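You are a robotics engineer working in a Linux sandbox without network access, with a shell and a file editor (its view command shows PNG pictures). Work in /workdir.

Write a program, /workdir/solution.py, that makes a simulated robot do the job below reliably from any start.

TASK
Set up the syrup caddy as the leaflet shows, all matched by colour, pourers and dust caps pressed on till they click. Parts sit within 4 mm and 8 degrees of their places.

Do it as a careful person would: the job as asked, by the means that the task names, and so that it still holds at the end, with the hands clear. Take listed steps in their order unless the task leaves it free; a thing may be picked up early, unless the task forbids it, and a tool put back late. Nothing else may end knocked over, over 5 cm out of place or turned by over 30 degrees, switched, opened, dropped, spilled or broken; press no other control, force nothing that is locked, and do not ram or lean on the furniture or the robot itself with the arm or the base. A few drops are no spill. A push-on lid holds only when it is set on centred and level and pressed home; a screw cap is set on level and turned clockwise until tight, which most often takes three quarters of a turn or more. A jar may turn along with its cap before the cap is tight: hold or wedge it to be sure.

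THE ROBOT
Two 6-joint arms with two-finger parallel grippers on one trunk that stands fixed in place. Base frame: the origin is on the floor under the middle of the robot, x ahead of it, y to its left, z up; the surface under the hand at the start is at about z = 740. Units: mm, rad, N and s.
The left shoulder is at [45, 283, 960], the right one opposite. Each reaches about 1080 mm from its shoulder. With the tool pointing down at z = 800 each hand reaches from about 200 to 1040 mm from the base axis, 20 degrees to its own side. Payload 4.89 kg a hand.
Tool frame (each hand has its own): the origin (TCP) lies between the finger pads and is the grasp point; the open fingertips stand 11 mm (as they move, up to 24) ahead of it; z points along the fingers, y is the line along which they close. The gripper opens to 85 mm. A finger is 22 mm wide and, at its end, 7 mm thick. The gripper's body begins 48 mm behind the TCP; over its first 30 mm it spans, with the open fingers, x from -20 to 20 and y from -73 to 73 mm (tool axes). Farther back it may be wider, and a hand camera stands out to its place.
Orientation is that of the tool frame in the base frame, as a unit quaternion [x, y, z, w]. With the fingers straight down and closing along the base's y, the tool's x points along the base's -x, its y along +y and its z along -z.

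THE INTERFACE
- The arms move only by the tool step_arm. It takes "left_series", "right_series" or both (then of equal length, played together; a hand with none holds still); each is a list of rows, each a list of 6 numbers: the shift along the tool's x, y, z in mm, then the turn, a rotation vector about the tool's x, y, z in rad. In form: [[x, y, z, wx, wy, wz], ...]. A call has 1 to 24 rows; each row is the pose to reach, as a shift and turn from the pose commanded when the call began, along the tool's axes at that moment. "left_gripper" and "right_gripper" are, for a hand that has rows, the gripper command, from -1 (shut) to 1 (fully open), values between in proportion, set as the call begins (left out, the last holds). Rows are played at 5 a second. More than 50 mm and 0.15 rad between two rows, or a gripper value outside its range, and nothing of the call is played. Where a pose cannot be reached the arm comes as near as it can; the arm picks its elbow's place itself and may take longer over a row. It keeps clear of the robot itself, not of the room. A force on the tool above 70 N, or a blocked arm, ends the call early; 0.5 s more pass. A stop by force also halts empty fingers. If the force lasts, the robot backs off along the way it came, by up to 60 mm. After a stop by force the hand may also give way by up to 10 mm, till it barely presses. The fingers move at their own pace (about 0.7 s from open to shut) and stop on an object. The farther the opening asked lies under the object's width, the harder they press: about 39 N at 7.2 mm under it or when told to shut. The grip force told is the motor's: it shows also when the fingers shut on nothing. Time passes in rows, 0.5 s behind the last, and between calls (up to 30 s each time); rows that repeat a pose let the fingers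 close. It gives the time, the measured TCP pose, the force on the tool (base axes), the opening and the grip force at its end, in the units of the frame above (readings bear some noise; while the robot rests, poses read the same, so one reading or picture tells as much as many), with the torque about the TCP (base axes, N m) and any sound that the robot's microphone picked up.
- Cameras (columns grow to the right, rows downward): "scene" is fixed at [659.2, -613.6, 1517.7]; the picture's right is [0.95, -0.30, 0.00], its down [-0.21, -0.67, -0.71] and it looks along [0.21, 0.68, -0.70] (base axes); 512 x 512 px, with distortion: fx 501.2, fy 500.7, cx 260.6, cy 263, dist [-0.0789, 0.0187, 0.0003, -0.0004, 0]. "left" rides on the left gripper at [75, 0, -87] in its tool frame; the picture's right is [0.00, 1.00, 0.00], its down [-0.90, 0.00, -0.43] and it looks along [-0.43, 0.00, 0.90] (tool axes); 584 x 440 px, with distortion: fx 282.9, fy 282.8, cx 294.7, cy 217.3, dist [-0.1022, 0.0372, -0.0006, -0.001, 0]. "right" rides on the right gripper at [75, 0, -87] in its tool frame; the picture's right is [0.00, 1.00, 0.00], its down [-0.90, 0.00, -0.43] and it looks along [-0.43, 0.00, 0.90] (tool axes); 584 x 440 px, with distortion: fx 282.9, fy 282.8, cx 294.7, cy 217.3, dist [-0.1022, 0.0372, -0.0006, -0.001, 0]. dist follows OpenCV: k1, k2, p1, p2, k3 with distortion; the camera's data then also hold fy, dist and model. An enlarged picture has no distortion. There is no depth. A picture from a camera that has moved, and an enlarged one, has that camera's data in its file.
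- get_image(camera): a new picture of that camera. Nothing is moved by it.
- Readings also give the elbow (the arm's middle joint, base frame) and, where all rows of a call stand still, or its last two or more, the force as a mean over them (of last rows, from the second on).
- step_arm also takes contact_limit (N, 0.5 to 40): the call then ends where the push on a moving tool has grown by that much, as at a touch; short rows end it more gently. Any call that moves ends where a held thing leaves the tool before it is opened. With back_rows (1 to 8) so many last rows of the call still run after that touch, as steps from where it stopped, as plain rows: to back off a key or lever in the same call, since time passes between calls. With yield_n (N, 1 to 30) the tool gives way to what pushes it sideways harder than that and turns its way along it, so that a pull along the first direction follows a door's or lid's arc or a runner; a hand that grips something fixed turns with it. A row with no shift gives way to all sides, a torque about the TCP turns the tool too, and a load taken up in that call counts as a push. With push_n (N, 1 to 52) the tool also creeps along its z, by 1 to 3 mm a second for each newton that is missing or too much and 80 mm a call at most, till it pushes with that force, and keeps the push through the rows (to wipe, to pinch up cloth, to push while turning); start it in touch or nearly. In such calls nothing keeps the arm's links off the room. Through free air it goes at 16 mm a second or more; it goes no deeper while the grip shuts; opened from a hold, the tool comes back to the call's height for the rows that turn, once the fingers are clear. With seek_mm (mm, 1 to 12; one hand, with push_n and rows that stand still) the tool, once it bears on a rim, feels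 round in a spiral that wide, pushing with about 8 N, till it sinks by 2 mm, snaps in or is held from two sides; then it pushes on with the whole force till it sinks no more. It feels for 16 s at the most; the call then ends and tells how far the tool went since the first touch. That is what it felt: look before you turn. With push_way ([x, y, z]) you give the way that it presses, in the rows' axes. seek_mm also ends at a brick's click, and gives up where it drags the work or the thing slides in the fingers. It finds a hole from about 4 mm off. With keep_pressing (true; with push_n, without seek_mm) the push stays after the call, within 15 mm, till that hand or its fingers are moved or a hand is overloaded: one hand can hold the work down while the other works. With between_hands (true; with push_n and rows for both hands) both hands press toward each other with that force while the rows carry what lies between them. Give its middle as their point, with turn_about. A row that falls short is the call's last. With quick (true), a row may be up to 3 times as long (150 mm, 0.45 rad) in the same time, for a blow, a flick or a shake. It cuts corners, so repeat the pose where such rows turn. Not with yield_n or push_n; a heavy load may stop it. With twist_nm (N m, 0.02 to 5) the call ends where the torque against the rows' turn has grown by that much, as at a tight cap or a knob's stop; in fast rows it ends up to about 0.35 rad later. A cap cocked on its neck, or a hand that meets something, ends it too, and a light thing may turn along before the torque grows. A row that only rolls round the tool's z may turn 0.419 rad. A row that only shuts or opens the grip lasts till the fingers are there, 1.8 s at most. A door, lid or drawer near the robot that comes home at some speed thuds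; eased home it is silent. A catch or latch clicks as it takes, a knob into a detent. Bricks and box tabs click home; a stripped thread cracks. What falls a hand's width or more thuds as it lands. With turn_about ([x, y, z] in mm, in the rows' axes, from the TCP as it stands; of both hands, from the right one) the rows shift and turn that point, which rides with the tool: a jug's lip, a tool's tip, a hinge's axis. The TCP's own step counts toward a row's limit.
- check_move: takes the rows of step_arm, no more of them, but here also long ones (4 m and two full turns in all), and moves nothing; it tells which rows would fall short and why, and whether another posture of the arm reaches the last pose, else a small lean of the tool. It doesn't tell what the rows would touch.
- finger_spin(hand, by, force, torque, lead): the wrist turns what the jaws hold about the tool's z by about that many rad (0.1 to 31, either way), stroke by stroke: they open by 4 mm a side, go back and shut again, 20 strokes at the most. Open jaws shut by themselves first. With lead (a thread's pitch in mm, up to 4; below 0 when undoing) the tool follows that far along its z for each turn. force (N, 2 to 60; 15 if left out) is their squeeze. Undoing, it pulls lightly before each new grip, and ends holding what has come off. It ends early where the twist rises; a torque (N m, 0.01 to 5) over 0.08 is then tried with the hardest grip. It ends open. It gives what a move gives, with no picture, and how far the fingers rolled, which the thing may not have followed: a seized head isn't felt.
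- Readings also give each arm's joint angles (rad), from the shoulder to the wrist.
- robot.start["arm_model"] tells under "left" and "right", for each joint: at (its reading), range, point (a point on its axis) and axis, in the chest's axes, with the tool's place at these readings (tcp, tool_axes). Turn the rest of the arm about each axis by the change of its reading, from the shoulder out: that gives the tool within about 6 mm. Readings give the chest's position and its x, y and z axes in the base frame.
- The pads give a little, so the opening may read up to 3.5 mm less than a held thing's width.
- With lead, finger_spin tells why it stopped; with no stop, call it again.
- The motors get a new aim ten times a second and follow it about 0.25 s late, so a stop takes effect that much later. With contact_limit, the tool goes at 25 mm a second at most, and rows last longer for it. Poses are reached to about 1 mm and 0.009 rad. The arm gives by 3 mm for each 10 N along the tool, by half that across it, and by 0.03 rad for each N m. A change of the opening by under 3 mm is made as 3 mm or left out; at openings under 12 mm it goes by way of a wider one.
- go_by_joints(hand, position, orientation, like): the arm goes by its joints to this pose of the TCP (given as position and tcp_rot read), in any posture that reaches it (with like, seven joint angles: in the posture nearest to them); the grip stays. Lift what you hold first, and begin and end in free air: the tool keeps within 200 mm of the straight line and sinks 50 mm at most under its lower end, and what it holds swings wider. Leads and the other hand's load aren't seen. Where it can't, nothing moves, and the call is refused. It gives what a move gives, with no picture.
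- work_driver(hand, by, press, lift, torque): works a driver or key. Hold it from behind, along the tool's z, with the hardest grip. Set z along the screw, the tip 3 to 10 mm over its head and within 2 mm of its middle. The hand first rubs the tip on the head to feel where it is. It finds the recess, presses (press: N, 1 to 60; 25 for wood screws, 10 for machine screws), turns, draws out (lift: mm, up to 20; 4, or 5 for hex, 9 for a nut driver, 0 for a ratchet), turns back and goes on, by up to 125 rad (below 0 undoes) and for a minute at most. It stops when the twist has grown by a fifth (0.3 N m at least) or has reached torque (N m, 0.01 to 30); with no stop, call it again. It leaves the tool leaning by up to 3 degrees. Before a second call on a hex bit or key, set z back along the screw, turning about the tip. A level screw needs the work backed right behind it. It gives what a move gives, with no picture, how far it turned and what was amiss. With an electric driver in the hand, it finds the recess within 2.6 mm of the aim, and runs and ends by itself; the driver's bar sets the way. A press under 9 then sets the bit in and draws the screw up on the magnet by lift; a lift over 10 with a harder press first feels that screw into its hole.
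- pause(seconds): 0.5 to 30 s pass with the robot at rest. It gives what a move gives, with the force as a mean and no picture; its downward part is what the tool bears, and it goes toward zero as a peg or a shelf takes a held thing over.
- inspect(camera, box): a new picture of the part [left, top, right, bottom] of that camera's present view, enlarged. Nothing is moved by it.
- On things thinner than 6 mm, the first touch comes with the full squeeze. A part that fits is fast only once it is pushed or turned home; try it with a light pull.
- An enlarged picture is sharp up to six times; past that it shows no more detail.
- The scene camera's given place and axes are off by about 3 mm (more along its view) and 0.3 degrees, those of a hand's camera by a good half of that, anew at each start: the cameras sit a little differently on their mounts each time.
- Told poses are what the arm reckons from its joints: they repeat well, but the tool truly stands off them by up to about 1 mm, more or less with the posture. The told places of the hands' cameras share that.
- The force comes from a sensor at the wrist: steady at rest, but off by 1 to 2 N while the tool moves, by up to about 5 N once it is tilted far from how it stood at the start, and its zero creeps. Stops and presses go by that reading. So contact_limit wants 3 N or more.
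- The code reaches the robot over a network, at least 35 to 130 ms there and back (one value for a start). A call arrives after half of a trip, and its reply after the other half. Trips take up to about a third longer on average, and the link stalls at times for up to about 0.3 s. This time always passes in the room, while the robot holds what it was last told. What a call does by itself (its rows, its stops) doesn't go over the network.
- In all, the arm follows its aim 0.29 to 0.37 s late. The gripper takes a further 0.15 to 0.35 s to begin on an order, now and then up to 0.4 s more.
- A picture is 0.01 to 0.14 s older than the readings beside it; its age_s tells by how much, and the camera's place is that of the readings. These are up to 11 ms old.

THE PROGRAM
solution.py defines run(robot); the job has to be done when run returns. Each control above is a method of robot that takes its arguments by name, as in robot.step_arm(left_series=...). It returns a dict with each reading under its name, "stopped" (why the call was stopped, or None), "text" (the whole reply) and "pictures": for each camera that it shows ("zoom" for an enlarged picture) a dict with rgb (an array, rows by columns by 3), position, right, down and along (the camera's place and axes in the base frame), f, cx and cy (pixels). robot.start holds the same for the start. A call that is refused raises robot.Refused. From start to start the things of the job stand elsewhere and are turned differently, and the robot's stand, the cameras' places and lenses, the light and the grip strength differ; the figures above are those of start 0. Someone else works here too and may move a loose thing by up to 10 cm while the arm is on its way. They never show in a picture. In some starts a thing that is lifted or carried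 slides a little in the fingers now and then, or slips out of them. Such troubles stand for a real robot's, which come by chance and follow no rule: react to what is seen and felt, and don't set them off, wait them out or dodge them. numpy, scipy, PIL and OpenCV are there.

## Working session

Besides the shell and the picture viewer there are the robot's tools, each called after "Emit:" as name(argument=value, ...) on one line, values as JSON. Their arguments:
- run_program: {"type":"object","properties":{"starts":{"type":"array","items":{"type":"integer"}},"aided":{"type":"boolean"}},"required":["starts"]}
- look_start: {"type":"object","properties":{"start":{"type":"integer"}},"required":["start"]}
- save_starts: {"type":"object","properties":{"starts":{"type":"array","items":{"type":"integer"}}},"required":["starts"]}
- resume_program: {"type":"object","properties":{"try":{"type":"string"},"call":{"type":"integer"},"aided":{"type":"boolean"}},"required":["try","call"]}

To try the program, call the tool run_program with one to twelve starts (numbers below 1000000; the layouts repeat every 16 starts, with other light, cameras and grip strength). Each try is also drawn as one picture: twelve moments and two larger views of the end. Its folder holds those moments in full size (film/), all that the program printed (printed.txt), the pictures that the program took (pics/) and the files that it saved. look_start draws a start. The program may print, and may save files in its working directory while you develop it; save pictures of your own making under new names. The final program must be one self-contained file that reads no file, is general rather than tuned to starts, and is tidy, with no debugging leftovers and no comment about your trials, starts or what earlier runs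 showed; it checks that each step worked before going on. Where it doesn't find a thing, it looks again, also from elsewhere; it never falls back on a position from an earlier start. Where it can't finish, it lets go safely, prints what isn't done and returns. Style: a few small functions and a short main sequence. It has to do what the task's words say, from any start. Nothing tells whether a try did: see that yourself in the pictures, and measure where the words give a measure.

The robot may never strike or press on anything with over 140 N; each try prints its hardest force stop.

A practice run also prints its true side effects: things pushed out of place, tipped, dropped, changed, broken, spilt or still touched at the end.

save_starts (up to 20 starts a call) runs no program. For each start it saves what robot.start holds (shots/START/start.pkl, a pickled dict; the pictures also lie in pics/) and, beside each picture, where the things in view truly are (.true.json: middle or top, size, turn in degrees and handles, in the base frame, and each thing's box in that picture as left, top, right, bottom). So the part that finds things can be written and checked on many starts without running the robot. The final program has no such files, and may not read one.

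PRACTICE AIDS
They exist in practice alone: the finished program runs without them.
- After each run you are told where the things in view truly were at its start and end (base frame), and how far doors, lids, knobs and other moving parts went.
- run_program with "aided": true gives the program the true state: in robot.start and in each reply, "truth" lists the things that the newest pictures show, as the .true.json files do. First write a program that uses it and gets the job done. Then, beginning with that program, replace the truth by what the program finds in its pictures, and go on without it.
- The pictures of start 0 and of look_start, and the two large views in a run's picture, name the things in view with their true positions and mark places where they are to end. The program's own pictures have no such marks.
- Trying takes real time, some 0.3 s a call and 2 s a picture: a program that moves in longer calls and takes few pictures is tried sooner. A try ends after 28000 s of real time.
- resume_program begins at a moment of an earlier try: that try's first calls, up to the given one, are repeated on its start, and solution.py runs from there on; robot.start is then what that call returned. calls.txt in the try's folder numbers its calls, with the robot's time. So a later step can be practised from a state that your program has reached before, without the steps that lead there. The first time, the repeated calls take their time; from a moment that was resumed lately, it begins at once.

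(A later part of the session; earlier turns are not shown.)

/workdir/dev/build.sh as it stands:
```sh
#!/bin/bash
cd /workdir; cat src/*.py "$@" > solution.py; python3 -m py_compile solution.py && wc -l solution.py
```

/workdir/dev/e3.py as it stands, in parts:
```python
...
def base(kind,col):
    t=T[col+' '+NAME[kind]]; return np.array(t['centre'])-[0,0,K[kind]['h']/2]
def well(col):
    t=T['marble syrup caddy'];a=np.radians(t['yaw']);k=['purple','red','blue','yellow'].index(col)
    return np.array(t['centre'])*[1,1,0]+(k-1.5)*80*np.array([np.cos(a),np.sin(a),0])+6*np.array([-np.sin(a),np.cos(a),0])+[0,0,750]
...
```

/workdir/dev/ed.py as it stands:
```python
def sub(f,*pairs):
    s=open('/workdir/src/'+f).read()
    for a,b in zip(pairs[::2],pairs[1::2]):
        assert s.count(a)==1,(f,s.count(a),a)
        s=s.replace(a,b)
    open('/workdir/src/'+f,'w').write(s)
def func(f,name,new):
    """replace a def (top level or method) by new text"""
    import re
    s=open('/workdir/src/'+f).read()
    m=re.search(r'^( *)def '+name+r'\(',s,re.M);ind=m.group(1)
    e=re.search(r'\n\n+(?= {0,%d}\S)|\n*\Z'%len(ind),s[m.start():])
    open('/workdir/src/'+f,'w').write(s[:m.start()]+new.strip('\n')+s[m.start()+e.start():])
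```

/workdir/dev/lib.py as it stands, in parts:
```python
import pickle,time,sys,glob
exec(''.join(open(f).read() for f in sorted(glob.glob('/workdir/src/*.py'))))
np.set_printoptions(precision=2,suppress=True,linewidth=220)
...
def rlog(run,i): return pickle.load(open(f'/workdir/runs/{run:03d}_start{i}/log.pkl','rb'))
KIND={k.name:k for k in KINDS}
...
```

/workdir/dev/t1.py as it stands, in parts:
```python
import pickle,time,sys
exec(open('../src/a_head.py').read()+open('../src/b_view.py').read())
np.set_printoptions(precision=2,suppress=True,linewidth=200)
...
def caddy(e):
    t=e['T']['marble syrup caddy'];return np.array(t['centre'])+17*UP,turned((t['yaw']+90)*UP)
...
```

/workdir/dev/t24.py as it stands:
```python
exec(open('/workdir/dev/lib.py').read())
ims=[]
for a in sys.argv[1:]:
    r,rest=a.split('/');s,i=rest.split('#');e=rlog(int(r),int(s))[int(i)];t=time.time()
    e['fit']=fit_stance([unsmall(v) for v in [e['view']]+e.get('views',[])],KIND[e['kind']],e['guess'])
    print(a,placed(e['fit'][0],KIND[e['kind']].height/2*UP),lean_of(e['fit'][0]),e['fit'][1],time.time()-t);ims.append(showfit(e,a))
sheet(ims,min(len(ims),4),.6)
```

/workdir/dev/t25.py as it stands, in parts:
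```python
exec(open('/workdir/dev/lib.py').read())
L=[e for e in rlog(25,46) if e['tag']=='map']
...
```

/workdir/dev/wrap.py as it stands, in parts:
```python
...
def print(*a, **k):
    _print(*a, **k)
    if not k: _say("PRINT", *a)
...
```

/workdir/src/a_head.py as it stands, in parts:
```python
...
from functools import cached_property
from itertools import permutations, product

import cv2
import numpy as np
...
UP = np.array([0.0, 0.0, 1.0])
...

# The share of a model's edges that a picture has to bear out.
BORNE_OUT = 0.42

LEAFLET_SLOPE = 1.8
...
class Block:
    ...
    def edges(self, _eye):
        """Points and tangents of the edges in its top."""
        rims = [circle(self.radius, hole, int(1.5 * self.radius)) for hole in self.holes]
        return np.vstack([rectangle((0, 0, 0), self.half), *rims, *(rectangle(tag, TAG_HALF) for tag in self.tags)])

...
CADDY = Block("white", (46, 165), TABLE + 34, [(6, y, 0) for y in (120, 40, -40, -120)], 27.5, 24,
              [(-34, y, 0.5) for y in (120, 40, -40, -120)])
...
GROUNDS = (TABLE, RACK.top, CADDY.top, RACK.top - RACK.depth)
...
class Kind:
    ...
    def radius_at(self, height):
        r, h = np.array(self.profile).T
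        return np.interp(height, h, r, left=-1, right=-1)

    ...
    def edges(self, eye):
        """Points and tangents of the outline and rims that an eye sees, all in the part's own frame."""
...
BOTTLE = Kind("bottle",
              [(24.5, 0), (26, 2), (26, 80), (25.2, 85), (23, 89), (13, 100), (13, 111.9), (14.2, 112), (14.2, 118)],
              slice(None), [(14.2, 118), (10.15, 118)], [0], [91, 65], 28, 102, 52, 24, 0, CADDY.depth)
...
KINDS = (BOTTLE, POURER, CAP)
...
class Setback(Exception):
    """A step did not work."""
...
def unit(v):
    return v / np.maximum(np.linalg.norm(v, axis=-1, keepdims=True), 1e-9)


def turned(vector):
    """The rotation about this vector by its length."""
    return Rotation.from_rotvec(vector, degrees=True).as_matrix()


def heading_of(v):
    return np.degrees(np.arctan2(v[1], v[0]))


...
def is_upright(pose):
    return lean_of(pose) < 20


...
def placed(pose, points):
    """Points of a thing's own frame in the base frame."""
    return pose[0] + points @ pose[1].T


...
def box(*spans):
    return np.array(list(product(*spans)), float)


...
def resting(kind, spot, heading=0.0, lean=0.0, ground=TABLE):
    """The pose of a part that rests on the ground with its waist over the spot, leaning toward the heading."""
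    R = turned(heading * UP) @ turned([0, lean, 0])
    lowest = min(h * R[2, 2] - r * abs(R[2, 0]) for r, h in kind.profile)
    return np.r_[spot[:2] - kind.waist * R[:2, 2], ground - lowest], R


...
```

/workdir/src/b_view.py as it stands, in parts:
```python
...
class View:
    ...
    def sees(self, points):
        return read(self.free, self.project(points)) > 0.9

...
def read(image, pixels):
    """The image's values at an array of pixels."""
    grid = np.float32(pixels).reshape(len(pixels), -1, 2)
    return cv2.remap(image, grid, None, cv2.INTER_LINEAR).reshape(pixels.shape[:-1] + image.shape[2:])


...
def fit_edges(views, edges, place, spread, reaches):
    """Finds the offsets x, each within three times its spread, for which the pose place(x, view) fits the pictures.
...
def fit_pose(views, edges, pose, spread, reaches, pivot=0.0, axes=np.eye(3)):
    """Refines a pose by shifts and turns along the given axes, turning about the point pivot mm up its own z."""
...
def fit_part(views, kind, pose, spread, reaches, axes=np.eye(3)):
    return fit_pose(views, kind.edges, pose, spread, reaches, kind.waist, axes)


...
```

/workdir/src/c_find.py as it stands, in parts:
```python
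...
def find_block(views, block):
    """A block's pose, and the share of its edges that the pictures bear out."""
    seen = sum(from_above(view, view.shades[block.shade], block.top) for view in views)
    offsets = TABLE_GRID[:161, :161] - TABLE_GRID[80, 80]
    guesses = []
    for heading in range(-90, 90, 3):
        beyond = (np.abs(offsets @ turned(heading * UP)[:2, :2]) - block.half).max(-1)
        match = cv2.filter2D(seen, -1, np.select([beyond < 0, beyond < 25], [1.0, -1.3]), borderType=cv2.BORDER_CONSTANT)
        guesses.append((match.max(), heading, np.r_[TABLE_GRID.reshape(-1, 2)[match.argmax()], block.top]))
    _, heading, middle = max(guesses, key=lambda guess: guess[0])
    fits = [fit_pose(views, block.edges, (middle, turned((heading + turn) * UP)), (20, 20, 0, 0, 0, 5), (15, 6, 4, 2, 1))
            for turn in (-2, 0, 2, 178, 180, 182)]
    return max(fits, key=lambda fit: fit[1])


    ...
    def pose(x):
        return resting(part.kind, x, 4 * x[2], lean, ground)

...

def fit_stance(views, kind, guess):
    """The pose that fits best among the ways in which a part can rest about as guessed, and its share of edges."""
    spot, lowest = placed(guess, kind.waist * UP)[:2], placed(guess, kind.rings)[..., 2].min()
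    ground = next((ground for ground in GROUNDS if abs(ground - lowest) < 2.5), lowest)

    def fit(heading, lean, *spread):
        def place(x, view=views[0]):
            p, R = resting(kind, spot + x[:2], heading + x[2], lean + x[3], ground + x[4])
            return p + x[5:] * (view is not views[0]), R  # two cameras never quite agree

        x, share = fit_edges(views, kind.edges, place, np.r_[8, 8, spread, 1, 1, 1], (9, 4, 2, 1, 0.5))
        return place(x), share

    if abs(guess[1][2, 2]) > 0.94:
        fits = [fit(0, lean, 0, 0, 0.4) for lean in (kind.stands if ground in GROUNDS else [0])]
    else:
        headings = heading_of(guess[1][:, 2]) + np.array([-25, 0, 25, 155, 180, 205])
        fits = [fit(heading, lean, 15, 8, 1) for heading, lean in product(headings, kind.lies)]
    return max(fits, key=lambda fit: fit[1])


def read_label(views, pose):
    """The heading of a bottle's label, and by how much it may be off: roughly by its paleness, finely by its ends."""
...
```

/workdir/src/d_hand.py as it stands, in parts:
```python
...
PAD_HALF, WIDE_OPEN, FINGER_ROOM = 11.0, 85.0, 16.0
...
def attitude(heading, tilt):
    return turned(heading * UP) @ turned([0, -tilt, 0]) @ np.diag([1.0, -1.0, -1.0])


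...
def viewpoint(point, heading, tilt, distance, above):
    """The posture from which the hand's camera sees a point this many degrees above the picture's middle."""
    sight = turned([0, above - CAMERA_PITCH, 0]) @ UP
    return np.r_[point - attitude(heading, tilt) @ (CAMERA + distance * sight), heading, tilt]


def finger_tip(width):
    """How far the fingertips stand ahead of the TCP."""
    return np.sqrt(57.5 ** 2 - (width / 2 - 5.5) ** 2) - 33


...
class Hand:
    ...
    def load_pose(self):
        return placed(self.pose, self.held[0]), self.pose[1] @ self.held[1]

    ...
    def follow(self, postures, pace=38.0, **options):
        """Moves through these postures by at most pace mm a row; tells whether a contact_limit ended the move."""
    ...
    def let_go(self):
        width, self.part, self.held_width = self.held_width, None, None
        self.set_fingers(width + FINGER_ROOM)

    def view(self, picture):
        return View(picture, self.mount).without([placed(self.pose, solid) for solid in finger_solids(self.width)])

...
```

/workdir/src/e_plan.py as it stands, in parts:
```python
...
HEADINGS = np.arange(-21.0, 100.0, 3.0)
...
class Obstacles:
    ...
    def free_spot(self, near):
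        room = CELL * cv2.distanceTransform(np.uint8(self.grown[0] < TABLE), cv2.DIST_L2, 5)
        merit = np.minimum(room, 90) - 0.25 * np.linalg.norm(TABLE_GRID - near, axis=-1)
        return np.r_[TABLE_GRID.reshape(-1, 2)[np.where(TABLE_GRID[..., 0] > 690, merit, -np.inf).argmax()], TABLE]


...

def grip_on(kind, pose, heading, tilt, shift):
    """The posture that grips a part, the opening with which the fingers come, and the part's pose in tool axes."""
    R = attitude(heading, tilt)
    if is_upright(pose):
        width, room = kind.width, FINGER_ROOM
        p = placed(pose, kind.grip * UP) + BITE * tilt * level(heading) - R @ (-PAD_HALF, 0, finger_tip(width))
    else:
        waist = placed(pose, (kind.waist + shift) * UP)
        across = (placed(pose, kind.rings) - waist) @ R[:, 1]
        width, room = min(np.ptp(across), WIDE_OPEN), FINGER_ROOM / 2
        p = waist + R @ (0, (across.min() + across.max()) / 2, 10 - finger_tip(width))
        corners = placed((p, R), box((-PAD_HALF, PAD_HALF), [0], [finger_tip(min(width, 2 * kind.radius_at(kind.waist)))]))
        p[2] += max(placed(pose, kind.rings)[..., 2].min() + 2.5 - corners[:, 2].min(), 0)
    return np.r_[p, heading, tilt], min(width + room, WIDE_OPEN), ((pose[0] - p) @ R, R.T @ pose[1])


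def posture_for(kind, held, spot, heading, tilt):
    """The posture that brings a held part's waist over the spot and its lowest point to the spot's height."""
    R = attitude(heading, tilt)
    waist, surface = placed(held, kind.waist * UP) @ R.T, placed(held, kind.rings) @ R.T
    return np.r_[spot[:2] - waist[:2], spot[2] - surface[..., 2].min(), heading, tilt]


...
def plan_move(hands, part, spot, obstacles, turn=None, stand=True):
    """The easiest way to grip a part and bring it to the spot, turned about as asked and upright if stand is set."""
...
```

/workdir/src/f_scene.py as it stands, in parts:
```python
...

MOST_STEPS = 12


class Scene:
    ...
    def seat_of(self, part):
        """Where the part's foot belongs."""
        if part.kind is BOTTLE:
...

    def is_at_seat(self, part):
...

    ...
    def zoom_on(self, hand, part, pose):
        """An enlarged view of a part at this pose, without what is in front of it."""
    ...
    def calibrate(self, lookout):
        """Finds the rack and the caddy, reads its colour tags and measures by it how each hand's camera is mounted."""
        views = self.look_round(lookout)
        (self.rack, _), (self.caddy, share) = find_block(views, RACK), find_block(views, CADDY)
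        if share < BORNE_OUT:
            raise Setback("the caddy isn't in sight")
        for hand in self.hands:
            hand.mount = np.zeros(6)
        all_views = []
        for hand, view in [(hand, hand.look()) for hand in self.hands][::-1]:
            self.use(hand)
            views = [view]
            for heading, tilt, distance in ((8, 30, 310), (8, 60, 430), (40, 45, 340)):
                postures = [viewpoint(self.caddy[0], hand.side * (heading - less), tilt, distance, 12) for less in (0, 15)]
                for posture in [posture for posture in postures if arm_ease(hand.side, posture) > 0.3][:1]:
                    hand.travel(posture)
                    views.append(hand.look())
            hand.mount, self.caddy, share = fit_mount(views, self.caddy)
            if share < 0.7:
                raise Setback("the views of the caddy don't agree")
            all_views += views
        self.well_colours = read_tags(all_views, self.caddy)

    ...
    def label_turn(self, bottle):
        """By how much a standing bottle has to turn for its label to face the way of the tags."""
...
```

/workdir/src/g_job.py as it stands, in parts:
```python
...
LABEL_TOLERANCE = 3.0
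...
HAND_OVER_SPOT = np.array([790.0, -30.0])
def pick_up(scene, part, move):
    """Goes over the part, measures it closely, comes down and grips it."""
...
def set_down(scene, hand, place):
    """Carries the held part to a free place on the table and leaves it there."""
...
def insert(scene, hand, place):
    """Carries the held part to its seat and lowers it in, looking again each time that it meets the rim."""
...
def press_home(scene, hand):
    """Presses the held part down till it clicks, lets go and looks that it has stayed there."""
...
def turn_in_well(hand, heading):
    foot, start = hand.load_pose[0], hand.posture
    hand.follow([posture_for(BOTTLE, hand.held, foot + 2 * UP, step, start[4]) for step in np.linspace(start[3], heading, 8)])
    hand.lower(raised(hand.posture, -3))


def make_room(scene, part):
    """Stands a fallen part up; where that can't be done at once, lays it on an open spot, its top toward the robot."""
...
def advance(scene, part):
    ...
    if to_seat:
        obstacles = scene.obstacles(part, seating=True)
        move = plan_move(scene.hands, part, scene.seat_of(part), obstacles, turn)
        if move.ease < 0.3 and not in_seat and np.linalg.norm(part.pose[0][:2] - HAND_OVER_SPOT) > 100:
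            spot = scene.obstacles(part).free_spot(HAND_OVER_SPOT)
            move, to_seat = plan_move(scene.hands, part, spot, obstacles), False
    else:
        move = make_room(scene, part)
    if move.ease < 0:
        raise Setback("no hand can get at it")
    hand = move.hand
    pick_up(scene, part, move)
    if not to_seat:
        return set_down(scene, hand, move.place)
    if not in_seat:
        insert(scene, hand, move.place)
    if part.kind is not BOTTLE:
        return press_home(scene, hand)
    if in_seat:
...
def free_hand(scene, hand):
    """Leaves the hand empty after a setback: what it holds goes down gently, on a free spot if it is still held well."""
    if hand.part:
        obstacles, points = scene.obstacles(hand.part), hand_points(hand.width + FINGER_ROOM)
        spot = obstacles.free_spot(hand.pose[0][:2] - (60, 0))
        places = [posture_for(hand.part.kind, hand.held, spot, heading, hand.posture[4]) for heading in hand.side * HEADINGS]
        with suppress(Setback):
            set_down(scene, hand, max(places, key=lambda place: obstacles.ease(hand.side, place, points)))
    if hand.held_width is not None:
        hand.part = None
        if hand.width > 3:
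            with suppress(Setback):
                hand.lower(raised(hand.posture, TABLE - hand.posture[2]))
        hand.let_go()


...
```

View /workdir/pics/a.png

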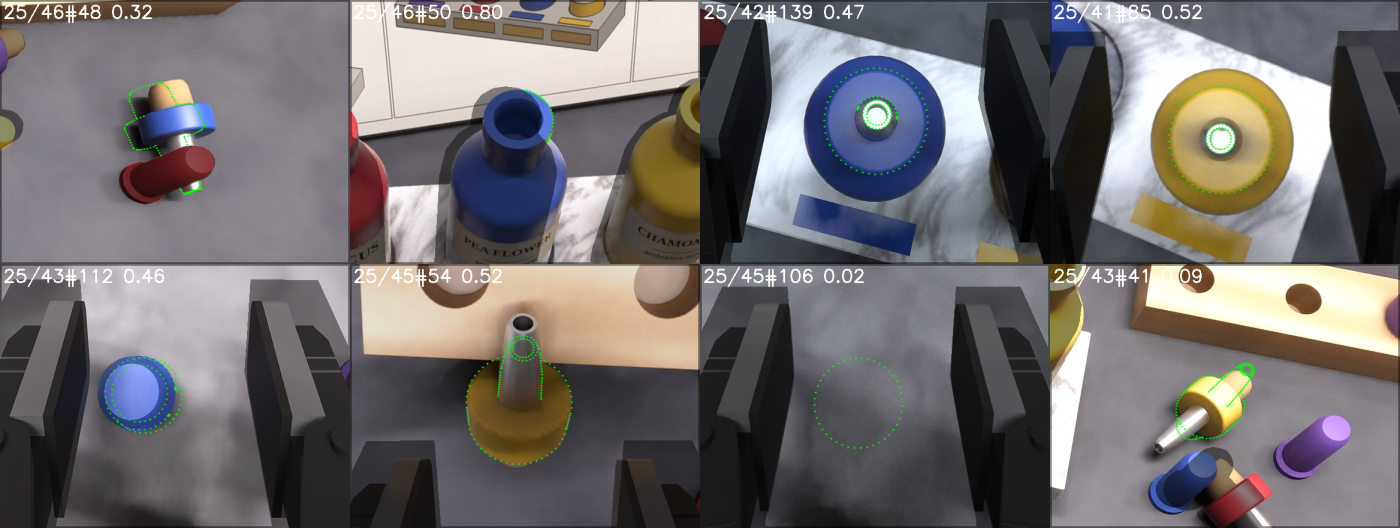

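```bash
cd /workdir && grep -n -B4 -A12 "stance#112" runs/025_start43/dev.txt | cut -c1-200; cat > dev/t31.py <<'E'
exec(open('/workdir/dev/lib.py').read())
N={}
for st in (41,42,43,45,46):
    for i,e in enumerate(rlog(25,st)):
        if e['tag'] in('fit','stance') and e['fit'][1]>0.42:
            K=KIND[e['kind']];p,R=e['fit'][0];n=0
            for v in map(unsmall,[e['view']]+e.get('views',[])):
                rows=K.edges((v.p-p)@R);n+=v.sees(p+rows[:,:3]@R.T).sum()
            N.setdefault((e['tag'],e['kind']),[]).append((int(n),f'{st}#{i}'))
for k,v in N.items(): print(k,len(v),sorted(v)[:5],sorted(v)[len(v)//2])
E
python3 dev/t31.py
```

```text
391-[524 t=992]    likeness the blue dust cap done False 0.42 [856.6 -89.2 759. ] lean 0.0 err [ 1.6 -9.2  0. ] yaw -113.0
392-[524 t=992] survey  (0.8s)
393-[524 t=992] advance ---- the blue dust cap
394-[524 t=992] plan_move the blue dust cap to [924.   97.2 882.1] ease 1.00 left [852.9 -90.2 773.8  15.   40. ] [920.2  96.6 915.8   9.   40. ] (0.3s)
395:[528 t=1002]    stance#112 dust cap moved [-2.6  6.8  0.2] lean 0.0 share 0.46
396-[530 t=1006] lower left -0.7 (0.0s)
397-[531 t=1008] pick_up the blue dust cap w 18.8 [854.  -82.4 759.2] lean 0.0 err [-1.  -0.4  0.2] yaw -113.0 (0.2s)
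398-[531 t=1008] insert 
399-[531 t=1008] plan_route 18 rows, z 787..796 (0.2s)
400-[534 t=1016]    fit#113 dust cap moved [ 0.8  0.1 -0.4] lean 0.3 share 0.91
401-[534 t=1016] straighten 40.06 from 40.01 [839.8 100.4 945.7] lean 0.3 err [-1.2 -0.6 -0.3] yaw -119.0 (0.1s)
402-[535 t=1016]    fit#114 pourer moved [-1.4 -0.1  0. ] lean 0.0 share 0.92
403-[535 t=1016] measure_seat [922.6  97.1 882.1] (0.1s)
404-[539 t=1024]     step_arm stopped: stopped in row 10 (left hand): the force on the tool changed by as much as was asked; the commanded pose now lies on the row's line, as far along as the tool got
405-[539 t=1024] lower left 2.5 (0.0s)
406-[539 t=1024] press_home 
407-[540 t=1027]     step_arm stopped: None heard: snap
('stance', 'bottle') 50 [(173, '41#14'), (173, '41#18'), (173, '41#23'), (173, '41#28'), (173, '41#33')] (292, '45#1')
('stance', 'dust cap') 74 [(108, '46#89'), (111, '45#91'), (111, '45#96'), (113, '45#112'), (114, '45#98')] (116, '46#103')
('stance', 'pourer') 148 [(33, '46#50'), (99, '41#37'), (99, '41#64'), (99, '41#67'), (99, '41#73')] (175, '42#93')
('fit', 'bottle') 87 [(118, '43#26'), (118, '46#29'), (119, '43#21'), (120, '42#15'), (120, '45#25')] (310, '41#22')
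('fit', 'pourer') 87 [(123, '42#77'), (123, '45#79'), (123, '46#58'), (124, '41#65'), (124, '42#68')] (131, '42#69')
('fit', 'dust cap') 19 [(73, '46#96'), (74, '41#97'), (74, '45#89'), (74, '46#107'), (75, '41#110')] (75, '46#85')
```

```bash
cd /workdir && python3 - <<'E'
exec(open('dev/ed.py').read())
func('c_find.py','fit_stance','''
def fit_stance(views, kind, guess):
    """The pose that fits best among the ways in which a part can rest about as guessed, and its share of edges."""
    def fit(start):
        def place(x, view=views[0]):
            p, R = resting(kind, start + x[:2], *stance + x[2:5])
            return p + x[5:] * (view is not views[0]), R  # two cameras never quite agree

        start, stance = start[:2], np.r_[start[2:], ground]
        x, share = fit_edges(views, kind.edges, place, np.r_[8, 8, spread, 1, 1, 1], (9, 4, 2, 1, 0.5))
        sight = max(view.sees(placed(place(x), kind.rings)).mean() for view in views)
        return place(x), share * min(1, 1.5 * sight), np.r_[start, stance[:2]] + x[:4]

    spot, lowest = placed(guess, kind.waist * UP)[:2], placed(guess, kind.rings)[..., 2].min()
    ground = next((ground for ground in GROUNDS if abs(ground - lowest) < 2.5), lowest)
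    if abs(guess[1][2, 2]) > 0.94:
        headings, leans, spread = [0], kind.stands if ground in GROUNDS else [0], (0, 0, 0.4)
    else:
        headings, leans, spread = heading_of(guess[1][:, 2]) + np.r_[-25, 0, 25, 155, 180, 205], kind.lies, (15, 8, 1)
    best = max(map(fit, box(*spot[:, None], headings, leans)), key=SHARE)
    return max(best, fit(best[2]), key=SHARE)[:2]
''')
sub('c_find.py','''            p, R = resting(kind, start + x[:2], *stance + x[2:5])
''','''            p, R = resting(kind, start[:2] + x[:2], *start[2:] + x[2:4], ground + x[4])
''','''        start, stance = start[:2], np.r_[start[2:], ground]
''','','np.r_[start, stance[:2]] + x[:4]','start + x[:4]')
sub('a_head.py','''BORNE_OUT = 0.42
''','''BORNE_OUT, SHARE = 0.42, itemgetter(1)
''','from itertools import permutations, product\n','from itertools import permutations, product\nfrom operator import itemgetter\n',
"# The share of a model's edges that a picture has to bear out.","# The share of a model's edges that a picture has to bear out; a fit gives it after its pose.")
import glob
for f in glob.glob('src/*.py'):
    s=open(f).read();open(f,'w').write(s.replace('key=lambda fit: fit[1]','key=SHARE'))
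sub('g_job.py','''    if move.ease < 0:
        raise''','''    if move.ease < 0:
        part.pose = None
        raise''')
E
python3 dev/t24.py 25/46#48 25/46#50 25/42#139 25/41#85 25/43#112 25/45#54 25/43#39 25/43#40
```

```text
25/46#48 [ 833.09 -261.08  754.72] 90.28630850098762 0.35347432024169184 5.935148477554321
25/46#50 [1008.92   91.11  767.78] 38.82774586605599 0.24586776859504134 1.5829057693481445
25/42#139 [841.74  98.8  881.57] 0.0 0.46564885496183206 0.2830526828765869
25/41#85 [849.73  18.46 881.28] 0.0 0.5252525252525253 0.3666260242462158
25/43#112 [853.85 -80.34 759.17] 0.0 0.8652482269503546 0.263521671295166
25/45#54 [ 914.83 -112.38  763.78] 48.82858317122 0.6089743589743589 2.233638048171997
25/43#39 [ 837.92 -111.86  755.4 ] 92.90133154270102 0.7757009345794392 6.869405508041382
25/43#40 [ 840.77 -105.13  769.47] 0.0 0.2072072072072072 0.8598582744598389
```

View /workdir/pics/a.png

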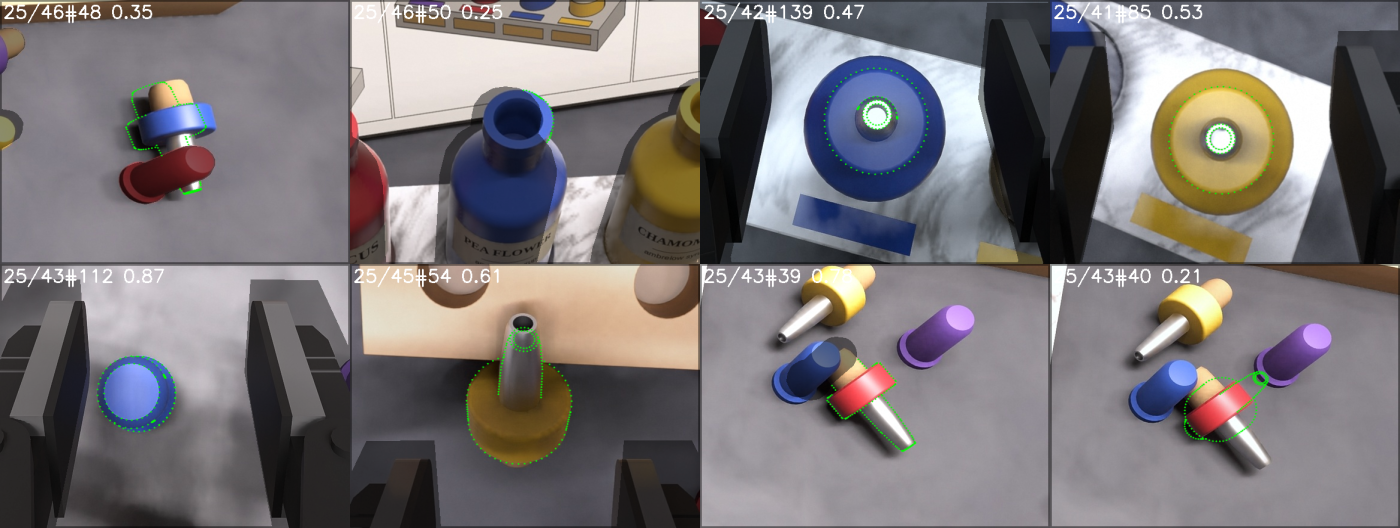

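```bash
cd /workdir && dev/build.sh && (python3 -m pyflakes solution.py || true) 2>&1 | head; awk 'length>120{print FILENAME":"FNR": "length": "$0}' src/*.py; python3 - <<'E'
import ast,re,collections
s=open('/workdir/solution.py').read();t=ast.parse(s)
names=set()
for n in ast.walk(t):
    if isinstance(n,(ast.FunctionDef,ast.ClassDef)): names.add(n.name)
    if isinstance(n,ast.Name) and isinstance(n.ctx,ast.Store): names.add(n.id)
    if isinstance(n,ast.alias): names.add(n.asname or n.name)
print([n for n in names if len(re.findall(r'\b'+n+r'\b',s))<2])
print(sorted([(n.end_lineno-n.lineno+1,n.name) for n in ast.walk(t) if isinstance(n,ast.FunctionDef)])[-12:])
E
```

```text
1256 solution.py
python3.13: No module named pyflakes
src/a_head.py:107: 123:                 rows += [np.r_[np.interp(h, (h0, h1), (r0, r1)) * spoke + h * UP, unit((r1 - r0) * spoke + (h1 - h0) * UP)]
src/b_view.py:156: 122:     x, share = fit_edges(views, CADDY.edges, place, np.array([20, 20, 0.05, 5, 2, 2, 2, 0.2, 0.2, 0.2]), (12, 4, 2, 1, 1))
src/c_find.py:16: 121:         match = cv2.filter2D(seen, -1, np.select([beyond < 0, beyond < 25], [1.0, -1.3]), borderType=cv2.BORDER_CONSTANT)
src/c_find.py:19: 121:     fits = [fit_pose(views, block.edges, (middle, turned((heading + turn) * UP)), (20, 20, 0, 0, 0, 5), (15, 6, 4, 2, 1))
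src/d_hand.py:42: 125:     points = [box((-x, 0, x), np.outer((-1, 1), np.linspace(inner, outer, 4)).ravel(), [z]) for x, inner, outer, z in layers]
src/e_plan.py:53: 123:         corners = placed((p, R), box((-PAD_HALF, PAD_HALF), [0], [finger_tip(min(width, 2 * kind.radius_at(kind.waist)))]))
src/e_plan.py:66: 121:     """Rows of (heading at the pick or None for any, tilt at the pick, tilt at the place, shift along the part, risk)."""
src/e_plan.py:86: 125:         grips = [grip_on(part.kind, part.pose, heading, tilt, shift) for heading in (headings if fixed is None else [fixed])]
src/f_scene.py:39: 121:         """What the hand has to keep clear of; when seating, that is not the part's own bottle, nor the rack under it."""
src/f_scene.py:92: 123:                 postures = [viewpoint(self.caddy[0], hand.side * (heading - less), tilt, distance, 12) for less in (0, 15)]
src/g_job.py:70: 128:         pose, share = fit_part([scene.zoom_on(hand, base, base.pose)], base.kind, base.pose, (5, 5, 0, 0, 0, 0), (6, 2, 1, 0.5))
src/g_job.py:126: 126:     hand.follow([posture_for(BOTTLE, hand.held, foot + 2 * UP, step, start[4]) for step in np.linspace(start[3], heading, 8)])
src/g_job.py:180: 121:     """Leaves the hand empty after a setback: what it holds goes down gently, on a free spot if it is still held well."""
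src/g_job.py:184: 125:         places = [posture_for(hand.part.kind, hand.held, spot, heading, hand.posture[4]) for heading in hand.side * HEADINGS]
src/g_job.py:198: 124:         return KINDS.index(part.kind), part.setbacks, np.linalg.norm(part.pose[0] - scene.caddy[0]) if part.pose else np.inf
['__str__', 'run']
[(19, 'fit_stance'), (20, 'read_label'), (20, 'run'), (21, 'label_turn'), (22, 'calibrate'), (23, 'fit_edges'), (23, 'plan_route'), (24, 'match_edges'), (24, 'pick_up'), (26, 'plan_move'), (27, 'guess_poses'), (34, 'advance')]
```

```bash
cd /workdir && python3 - <<'E'
exec(open('dev/ed.py').read())
sub('a_head.py','''                rows += [np.r_[np.interp(h, (h0, h1), (r0, r1)) * spoke + h * UP, unit((r1 - r0) * spoke + (h1 - h0) * UP)]
                         for h in np.arange(h0 + 1, h1, 1.5)]
''','''                tangent = unit((r1 - r0) * spoke + (h1 - h0) * UP)
                rows += [np.r_[self.radius_at(h) * spoke + h * UP, tangent] for h in np.arange(h0 + 1, h1, 1.5)]
''')
sub('b_view.py','''    x, share = fit_edges(views, CADDY.edges, place, np.array([20, 20, 0.05, 5, 2, 2, 2, 0.2, 0.2, 0.2]), (12, 4, 2, 1, 1))
''','''    spread = np.array([20, 20, 0.05, 5, 2, 2, 2, 0.2, 0.2, 0.2])
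    x, share = fit_edges(views, CADDY.edges, place, spread, (12, 4, 2, 1, 1))
''')
sub('c_find.py','''        match = cv2.filter2D(seen, -1, np.select([beyond < 0, beyond < 25], [1.0, -1.3]), borderType=cv2.BORDER_CONSTANT)
''','''        stencil = np.select([beyond < 0, beyond < 25], [1.0, -1.3])
        match = cv2.filter2D(seen, -1, stencil, borderType=cv2.BORDER_CONSTANT)
''','''    fits = [fit_pose(views, block.edges, (middle, turned((heading + turn) * UP)), (20, 20, 0, 0, 0, 5), (15, 6, 4, 2, 1))
            for turn in (-2, 0, 2, 178, 180, 182)]
    return max(fits, key=SHARE)
''','''    poses = [(middle, turned((heading + turn) * UP)) for turn in (-2, 0, 2, 178, 180, 182)]
    fits = [fit_pose(views, block.edges, pose, (20, 20, 0, 0, 0, 5), (15, 6, 4, 2, 1)) for pose in poses]
    return max(fits, key=SHARE)
''')
sub('d_hand.py','''    points = [box((-x, 0, x), np.outer((-1, 1), np.linspace(inner, outer, 4)).ravel(), [z]) for x, inner, outer, z in layers]
''','''    points = [box((-x, 0, x), side * np.linspace(*span, 4), [z]) for x, *span, z in layers for side in (-1, 1)]
''')
sub('e_plan.py','''        corners = placed((p, R), box((-PAD_HALF, PAD_HALF), [0], [finger_tip(min(width, 2 * kind.radius_at(kind.waist)))]))
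''','''        tip = finger_tip(min(width, 2 * kind.radius_at(kind.waist)))
        corners = placed((p, R), box((-PAD_HALF, PAD_HALF), [0], [tip]))
''','Rows of (heading at the pick or None for any, tilt at the pick, tilt at the place, shift along the part, risk).','Rows of (heading or None for any, tilt at the pick, tilt at the place, shift along the part, risk).',
'''        grips = [grip_on(part.kind, part.pose, heading, tilt, shift) for heading in (headings if fixed is None else [fixed])]
''','''        grips = [grip_on(part, heading, tilt, shift) for heading in (headings if fixed is None else [fixed])]
''','def grip_on(kind, pose, heading, tilt, shift):','def grip_on(part, heading, tilt, shift):','''pose in tool axes."""
    R = attitude(heading, tilt)
    if is_upright(pose):''','''pose in tool axes."""
    kind, pose, R = part.kind, part.pose, attitude(heading, tilt)
    if is_upright(pose):''')
sub('f_scene.py',"What the hand has to keep clear of; when seating, that is not the part's own bottle, nor the rack under it.","What the hand has to keep clear of; when seating, not the part's own bottle, nor the rack under it.",
'''                postures = [viewpoint(self.caddy[0], hand.side * (heading - less), tilt, distance, 12) for less in (0, 15)]
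''','''                postures = [viewpoint(self.caddy[0], hand.side * h, tilt, distance, 12) for h in (heading, heading - 15)]
''')
sub('f_scene.py','''            for heading, tilt, distance in ((8, 30, 310), (8, 60, 430), (40, 45, 340)):
                postures = [viewpoint(self.caddy[0], hand.side * h, tilt, distance, 12) for h in (heading, heading - 15)]
''','''            for headings, tilt, distance in CALIBRATION_VIEWS:
                postures = [viewpoint(self.caddy[0], hand.side * heading, tilt, distance, 12) for heading in headings]
''','MOST_STEPS = 12\n','MOST_STEPS = 12\nCALIBRATION_VIEWS = [((8, -7), 30, 310), ((8, -7), 60, 430), ((40, 25), 45, 340)]\n')
sub('g_job.py','''        pose, share = fit_part([scene.zoom_on(hand, base, base.pose)], base.kind, base.pose, (5, 5, 0, 0, 0, 0), (6, 2, 1, 0.5))
''','''        views = [scene.zoom_on(hand, base, base.pose)]
        pose, share = fit_part(views, base.kind, base.pose, (5, 5, 0, 0, 0, 0), (6, 2, 1, 0.5))
''','''    foot, start = hand.load_pose[0], hand.posture
    hand.follow([posture_for(BOTTLE, hand.held, foot + 2 * UP, step, start[4]) for step in np.linspace(start[3], heading, 8)])
''','''    spot, (start, tilt) = hand.load_pose[0] + 2 * UP, hand.posture[3:]
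    hand.follow([posture_for(BOTTLE, hand.held, spot, step, tilt) for step in np.linspace(start, heading, 8)])
''',"Leaves the hand empty after a setback: what it holds goes down gently, on a free spot if it is still held well.","Empties the hand after a setback: its load goes down gently, on a free spot if it is still held well.",
'''        spot = obstacles.free_spot(hand.pose[0][:2] - (60, 0))
        places = [posture_for(hand.part.kind, hand.held, spot, heading, hand.posture[4]) for heading in hand.side * HEADINGS]
''','''        spot, tilt = obstacles.free_spot(hand.pose[0][:2] - (60, 0)), hand.posture[4]
        places = [posture_for(hand.part.kind, hand.held, spot, heading, tilt) for heading in hand.side * HEADINGS]
''','''        return KINDS.index(part.kind), part.setbacks, np.linalg.norm(part.pose[0] - scene.caddy[0]) if part.pose else np.inf
''','''        distance = np.linalg.norm(part.pose[0] - scene.caddy[0]) if part.pose else np.inf
        return KINDS.index(part.kind), part.setbacks, distance
''')
func('g_job.py','advance','''
def choose_move(scene, part, turn):
    """A part's next move, and whether that goes to its seat; else it goes where it can be gripped better."""
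    if not is_upright(part.pose):
        return make_room(scene, part), False
    obstacles = scene.obstacles(part, seating=True)
    move = plan_move(scene.hands, part, scene.seat_of(part), obstacles, turn)
    if move.ease >= 0.3 or scene.is_at_seat(part) or np.linalg.norm(part.pose[0][:2] - HAND_OVER_SPOT) < 100:
        return move, True
    return plan_move(scene.hands, part, scene.obstacles(part).free_spot(HAND_OVER_SPOT), obstacles), False


def advance(scene, part):
    """Takes the next step that brings a part toward its place."""
    if not part.pose:
        raise Setback("it can't be found")
    turn = scene.label_turn(part) if part.kind is BOTTLE and is_upright(part.pose) else None
    in_seat = scene.is_at_seat(part)
    if in_seat and (part.clicked or turn is not None and abs(turn) < LABEL_TOLERANCE):
        part.done = True
        return
    move, to_seat = choose_move(scene, part, turn)
    if move.ease < 0:
        part.pose = None
        raise Setback("no hand can get at it")
    pick_up(scene, part, move)
    if not to_seat:
        return set_down(scene, move.hand, move.place)
    if not in_seat:
        insert(scene, move.hand, move.place)
    if part.kind is not BOTTLE:
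        return press_home(scene, move.hand)
    if in_seat:
        turn_in_well(move.hand, move.place[3])
    move.hand.let_go()
    part.pose = scene.seat_of(part), np.eye(3)
    part.done = abs(scene.label_turn(part)) < LABEL_TOLERANCE and scene.is_at_seat(part)
''')
E
dev/build.sh; awk 'length>120{print FILENAME":"FNR": "length": "$0}' src/*.py; sed -n 1,135p solution.py
```

```text
1264 solution.py
"""Sets up the syrup caddy: bottles into their wells, then pourers, then dust caps.

Units are mm, N and degrees. A pose is a pair (p, R): a place and a matrix of axes in the base frame.
Every part is round: its p is the middle of its foot, and its z axis runs from foot to top.
A hand's posture is (x, y, z, heading, tilt): its fingers close level and lean toward the heading by the tilt.
"""
from contextlib import suppress
from copy import copy
from dataclasses import dataclass
from functools import cached_property
from itertools import permutations, product
from operator import itemgetter

import cv2
import numpy as np
from scipy.ndimage import maximum_filter1d
from scipy.optimize import least_squares, minimize
from scipy.spatial.transform import Rotation

UP = np.array([0.0, 0.0, 1.0])
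TABLE, TABLE_FRONT = 740.0, 580.0
CELL = 2.5
TABLE_GRID = np.stack(np.meshgrid(np.arange(TABLE_FRONT, 1300, CELL), np.arange(-520, 760, CELL), indexing="ij"), -1)

DISC = np.array([spot for spot in product(np.linspace(-1, 1, 31), repeat=2) if np.hypot(*spot) <= 1])

# Range of hue, and least saturation.
COLOURS = {"purple": (248, 300, 0.22), "red": (335, 375, 0.33), "blue": (206, 244, 0.33), "yellow": (40, 66, 0.36)}
BEECH = (18, 90, 0.12)

# The share of a model's edges that a picture has to bear out; a fit gives it after its pose.
BORNE_OUT, SHARE = 0.42, itemgetter(1)

LEAFLET_SLOPE = 1.8
LABEL_HEIGHTS, LABEL_HALF_ANGLE = np.arange(46.0, 68.0), 69.0
TAG_HALF = (6.5, 26.0)


@dataclass(eq=False)
class Block:
    """A level block with a row of holes along its y; its own frame lies in the middle of its top."""
    shade: str
    half: tuple
    top: float
    holes: list
    radius: float
    depth: float
    tags: list

    def edges(self, _eye):
        """Points and tangents of the edges in its top."""
        rims = [circle(self.radius, hole, int(1.5 * self.radius)) for hole in self.holes]
        return np.vstack([rectangle((0, 0, 0), self.half), *rims, *(rectangle(tag, TAG_HALF) for tag in self.tags)])

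    def body(self, pose):
        return placed(pose, box(*np.outer(self.half, (-1.05, 1.05)), (TABLE - self.top, 0)))

    def cells(self, pose, margin=0.0):
        """What it covers of the table's map."""
        return (np.abs((TABLE_GRID - pose[0][:2]) @ pose[1][:2, :2]) - self.half).max(-1) < margin


CADDY = Block("white", (46, 165), TABLE + 34, [(6, y, 0) for y in (120, 40, -40, -120)], 27.5, 24,
              [(-34, y, 0.5) for y in (120, 40, -40, -120)])
RACK = Block("beech", (24, 112), TABLE + 22, [(0, y, 0) for y in (87, 29, -29, -87)], 9.4, 16, [])
GROUNDS = (TABLE, RACK.top, CADDY.top, RACK.top - RACK.depth)


@dataclass(eq=False)
class Kind:
    name: str
    profile: list    # (radius, height) from foot to top
    coloured: slice  # the stretch of the profile that has the syrup's colour
    rims: list       # its sharp circles
    stands: list     # angles from upright at which it stands
    lies: list       # those at which it lies, flat or propped up
    width: float     # across the place where it is gripped upright
    grip: float      # the height of the pads' lowest corner then
    waist: float     # the height at which it is gripped when it has fallen over
    slack: float     # how far from there it may be gripped then
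    seat: float      # the height of its foot over the foot of what it goes on
    entry: float     # how far it slides in till it sits

    @property
    def height(self):
        return self.profile[-1][1]

    def radius_at(self, height):
        r, h = np.array(self.profile).T
        return np.interp(height, h, r, left=-1, right=-1)

    @cached_property
    def rings(self):
        return np.array([circle(r, h * UP, 16)[:, :3] for r, h in self.profile])

    def holds(self, points, margin=0.0):
        """Which points, given in the part's own frame, lie within it."""
        return np.hypot(points[..., 0], points[..., 1]) < self.radius_at(points[..., 2]) + margin

    def edges(self, eye):
        """Points and tangents of the outline and rims that an eye sees, all in the part's own frame."""
        rows = []
        for (r0, h0), (r1, h1) in zip(self.profile, self.profile[1:]):
            limb = (r0 + (r1 - r0) / (h1 - h0) * (eye[2] - h0)) / max(np.hypot(*eye[:2]), 1e-6)
            for side in (-1, 1) if abs(limb) < 1 else ():
                spoke = level(heading_of(eye) + side * np.degrees(np.arccos(limb)))
                tangent = unit((r1 - r0) * spoke + (h1 - h0) * UP)
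                rows += [np.r_[self.radius_at(h) * spoke + h * UP, tangent] for h in np.arange(h0 + 1, h1, 1.5)]
        rows = [np.reshape(rows, (-1, 6))]
        for r, h in self.profile:
            ring = circle(r, h * UP, int(16 + 2.5 * r))
            behind = unit(eye - ring[:, :3])[:, None] * np.array([-1.5, -3, -6])[:, None]
            if (r, h) not in self.rims and r > 1:
                rows.append(ring[~self.holds(ring[:, None, :3] + behind).any(1)])
        rows = np.vstack(rows + [circle(r, h * UP, int(16 + 2.5 * r)) for r, h in self.rims])
        before = unit(eye - rows[:, :3])[:, None] * np.geomspace(1.5, 130, 24)[:, None]
        return rows[~self.holds(rows[:, None, :3] + before, -0.05).any(1)]


BOTTLE = Kind("bottle",
              [(24.5, 0), (26, 2), (26, 80), (25.2, 85), (23, 89), (13, 100), (13, 111.9), (14.2, 112), (14.2, 118)],
              slice(None), [(14.2, 118), (10.15, 118)], [0], [91, 65], 28, 102, 52, 24, 0, CADDY.depth)
POURER = Kind("pourer",
              [(7, 0), (8.3, 3.5), (8.8, 15.9), (14, 16), (15, 17), (15, 29), (14, 30),
               (6.1, 30.1), (5.4, 46), (4.2, 57), (3.45, 60)],
              slice(3, 7), [(3.45, 60), (2.55, 60)], [0], [93, 65, 40], 30, 18, 23, 0, 102, 16)
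CAP = Kind("dust cap",
           [(11.4, 0), (11.4, 2.5), (9.5, 4.5), (9.2, 33.2), (7.05, 37), (0.1, 38)],
           slice(None), [(7.05, 37)], [0, 180], [93, 55], 19, 8, 20, 0, 30, 30)
KINDS = (BOTTLE, POURER, CAP)


@dataclass(eq=False)
class Part:
    kind: Kind
```

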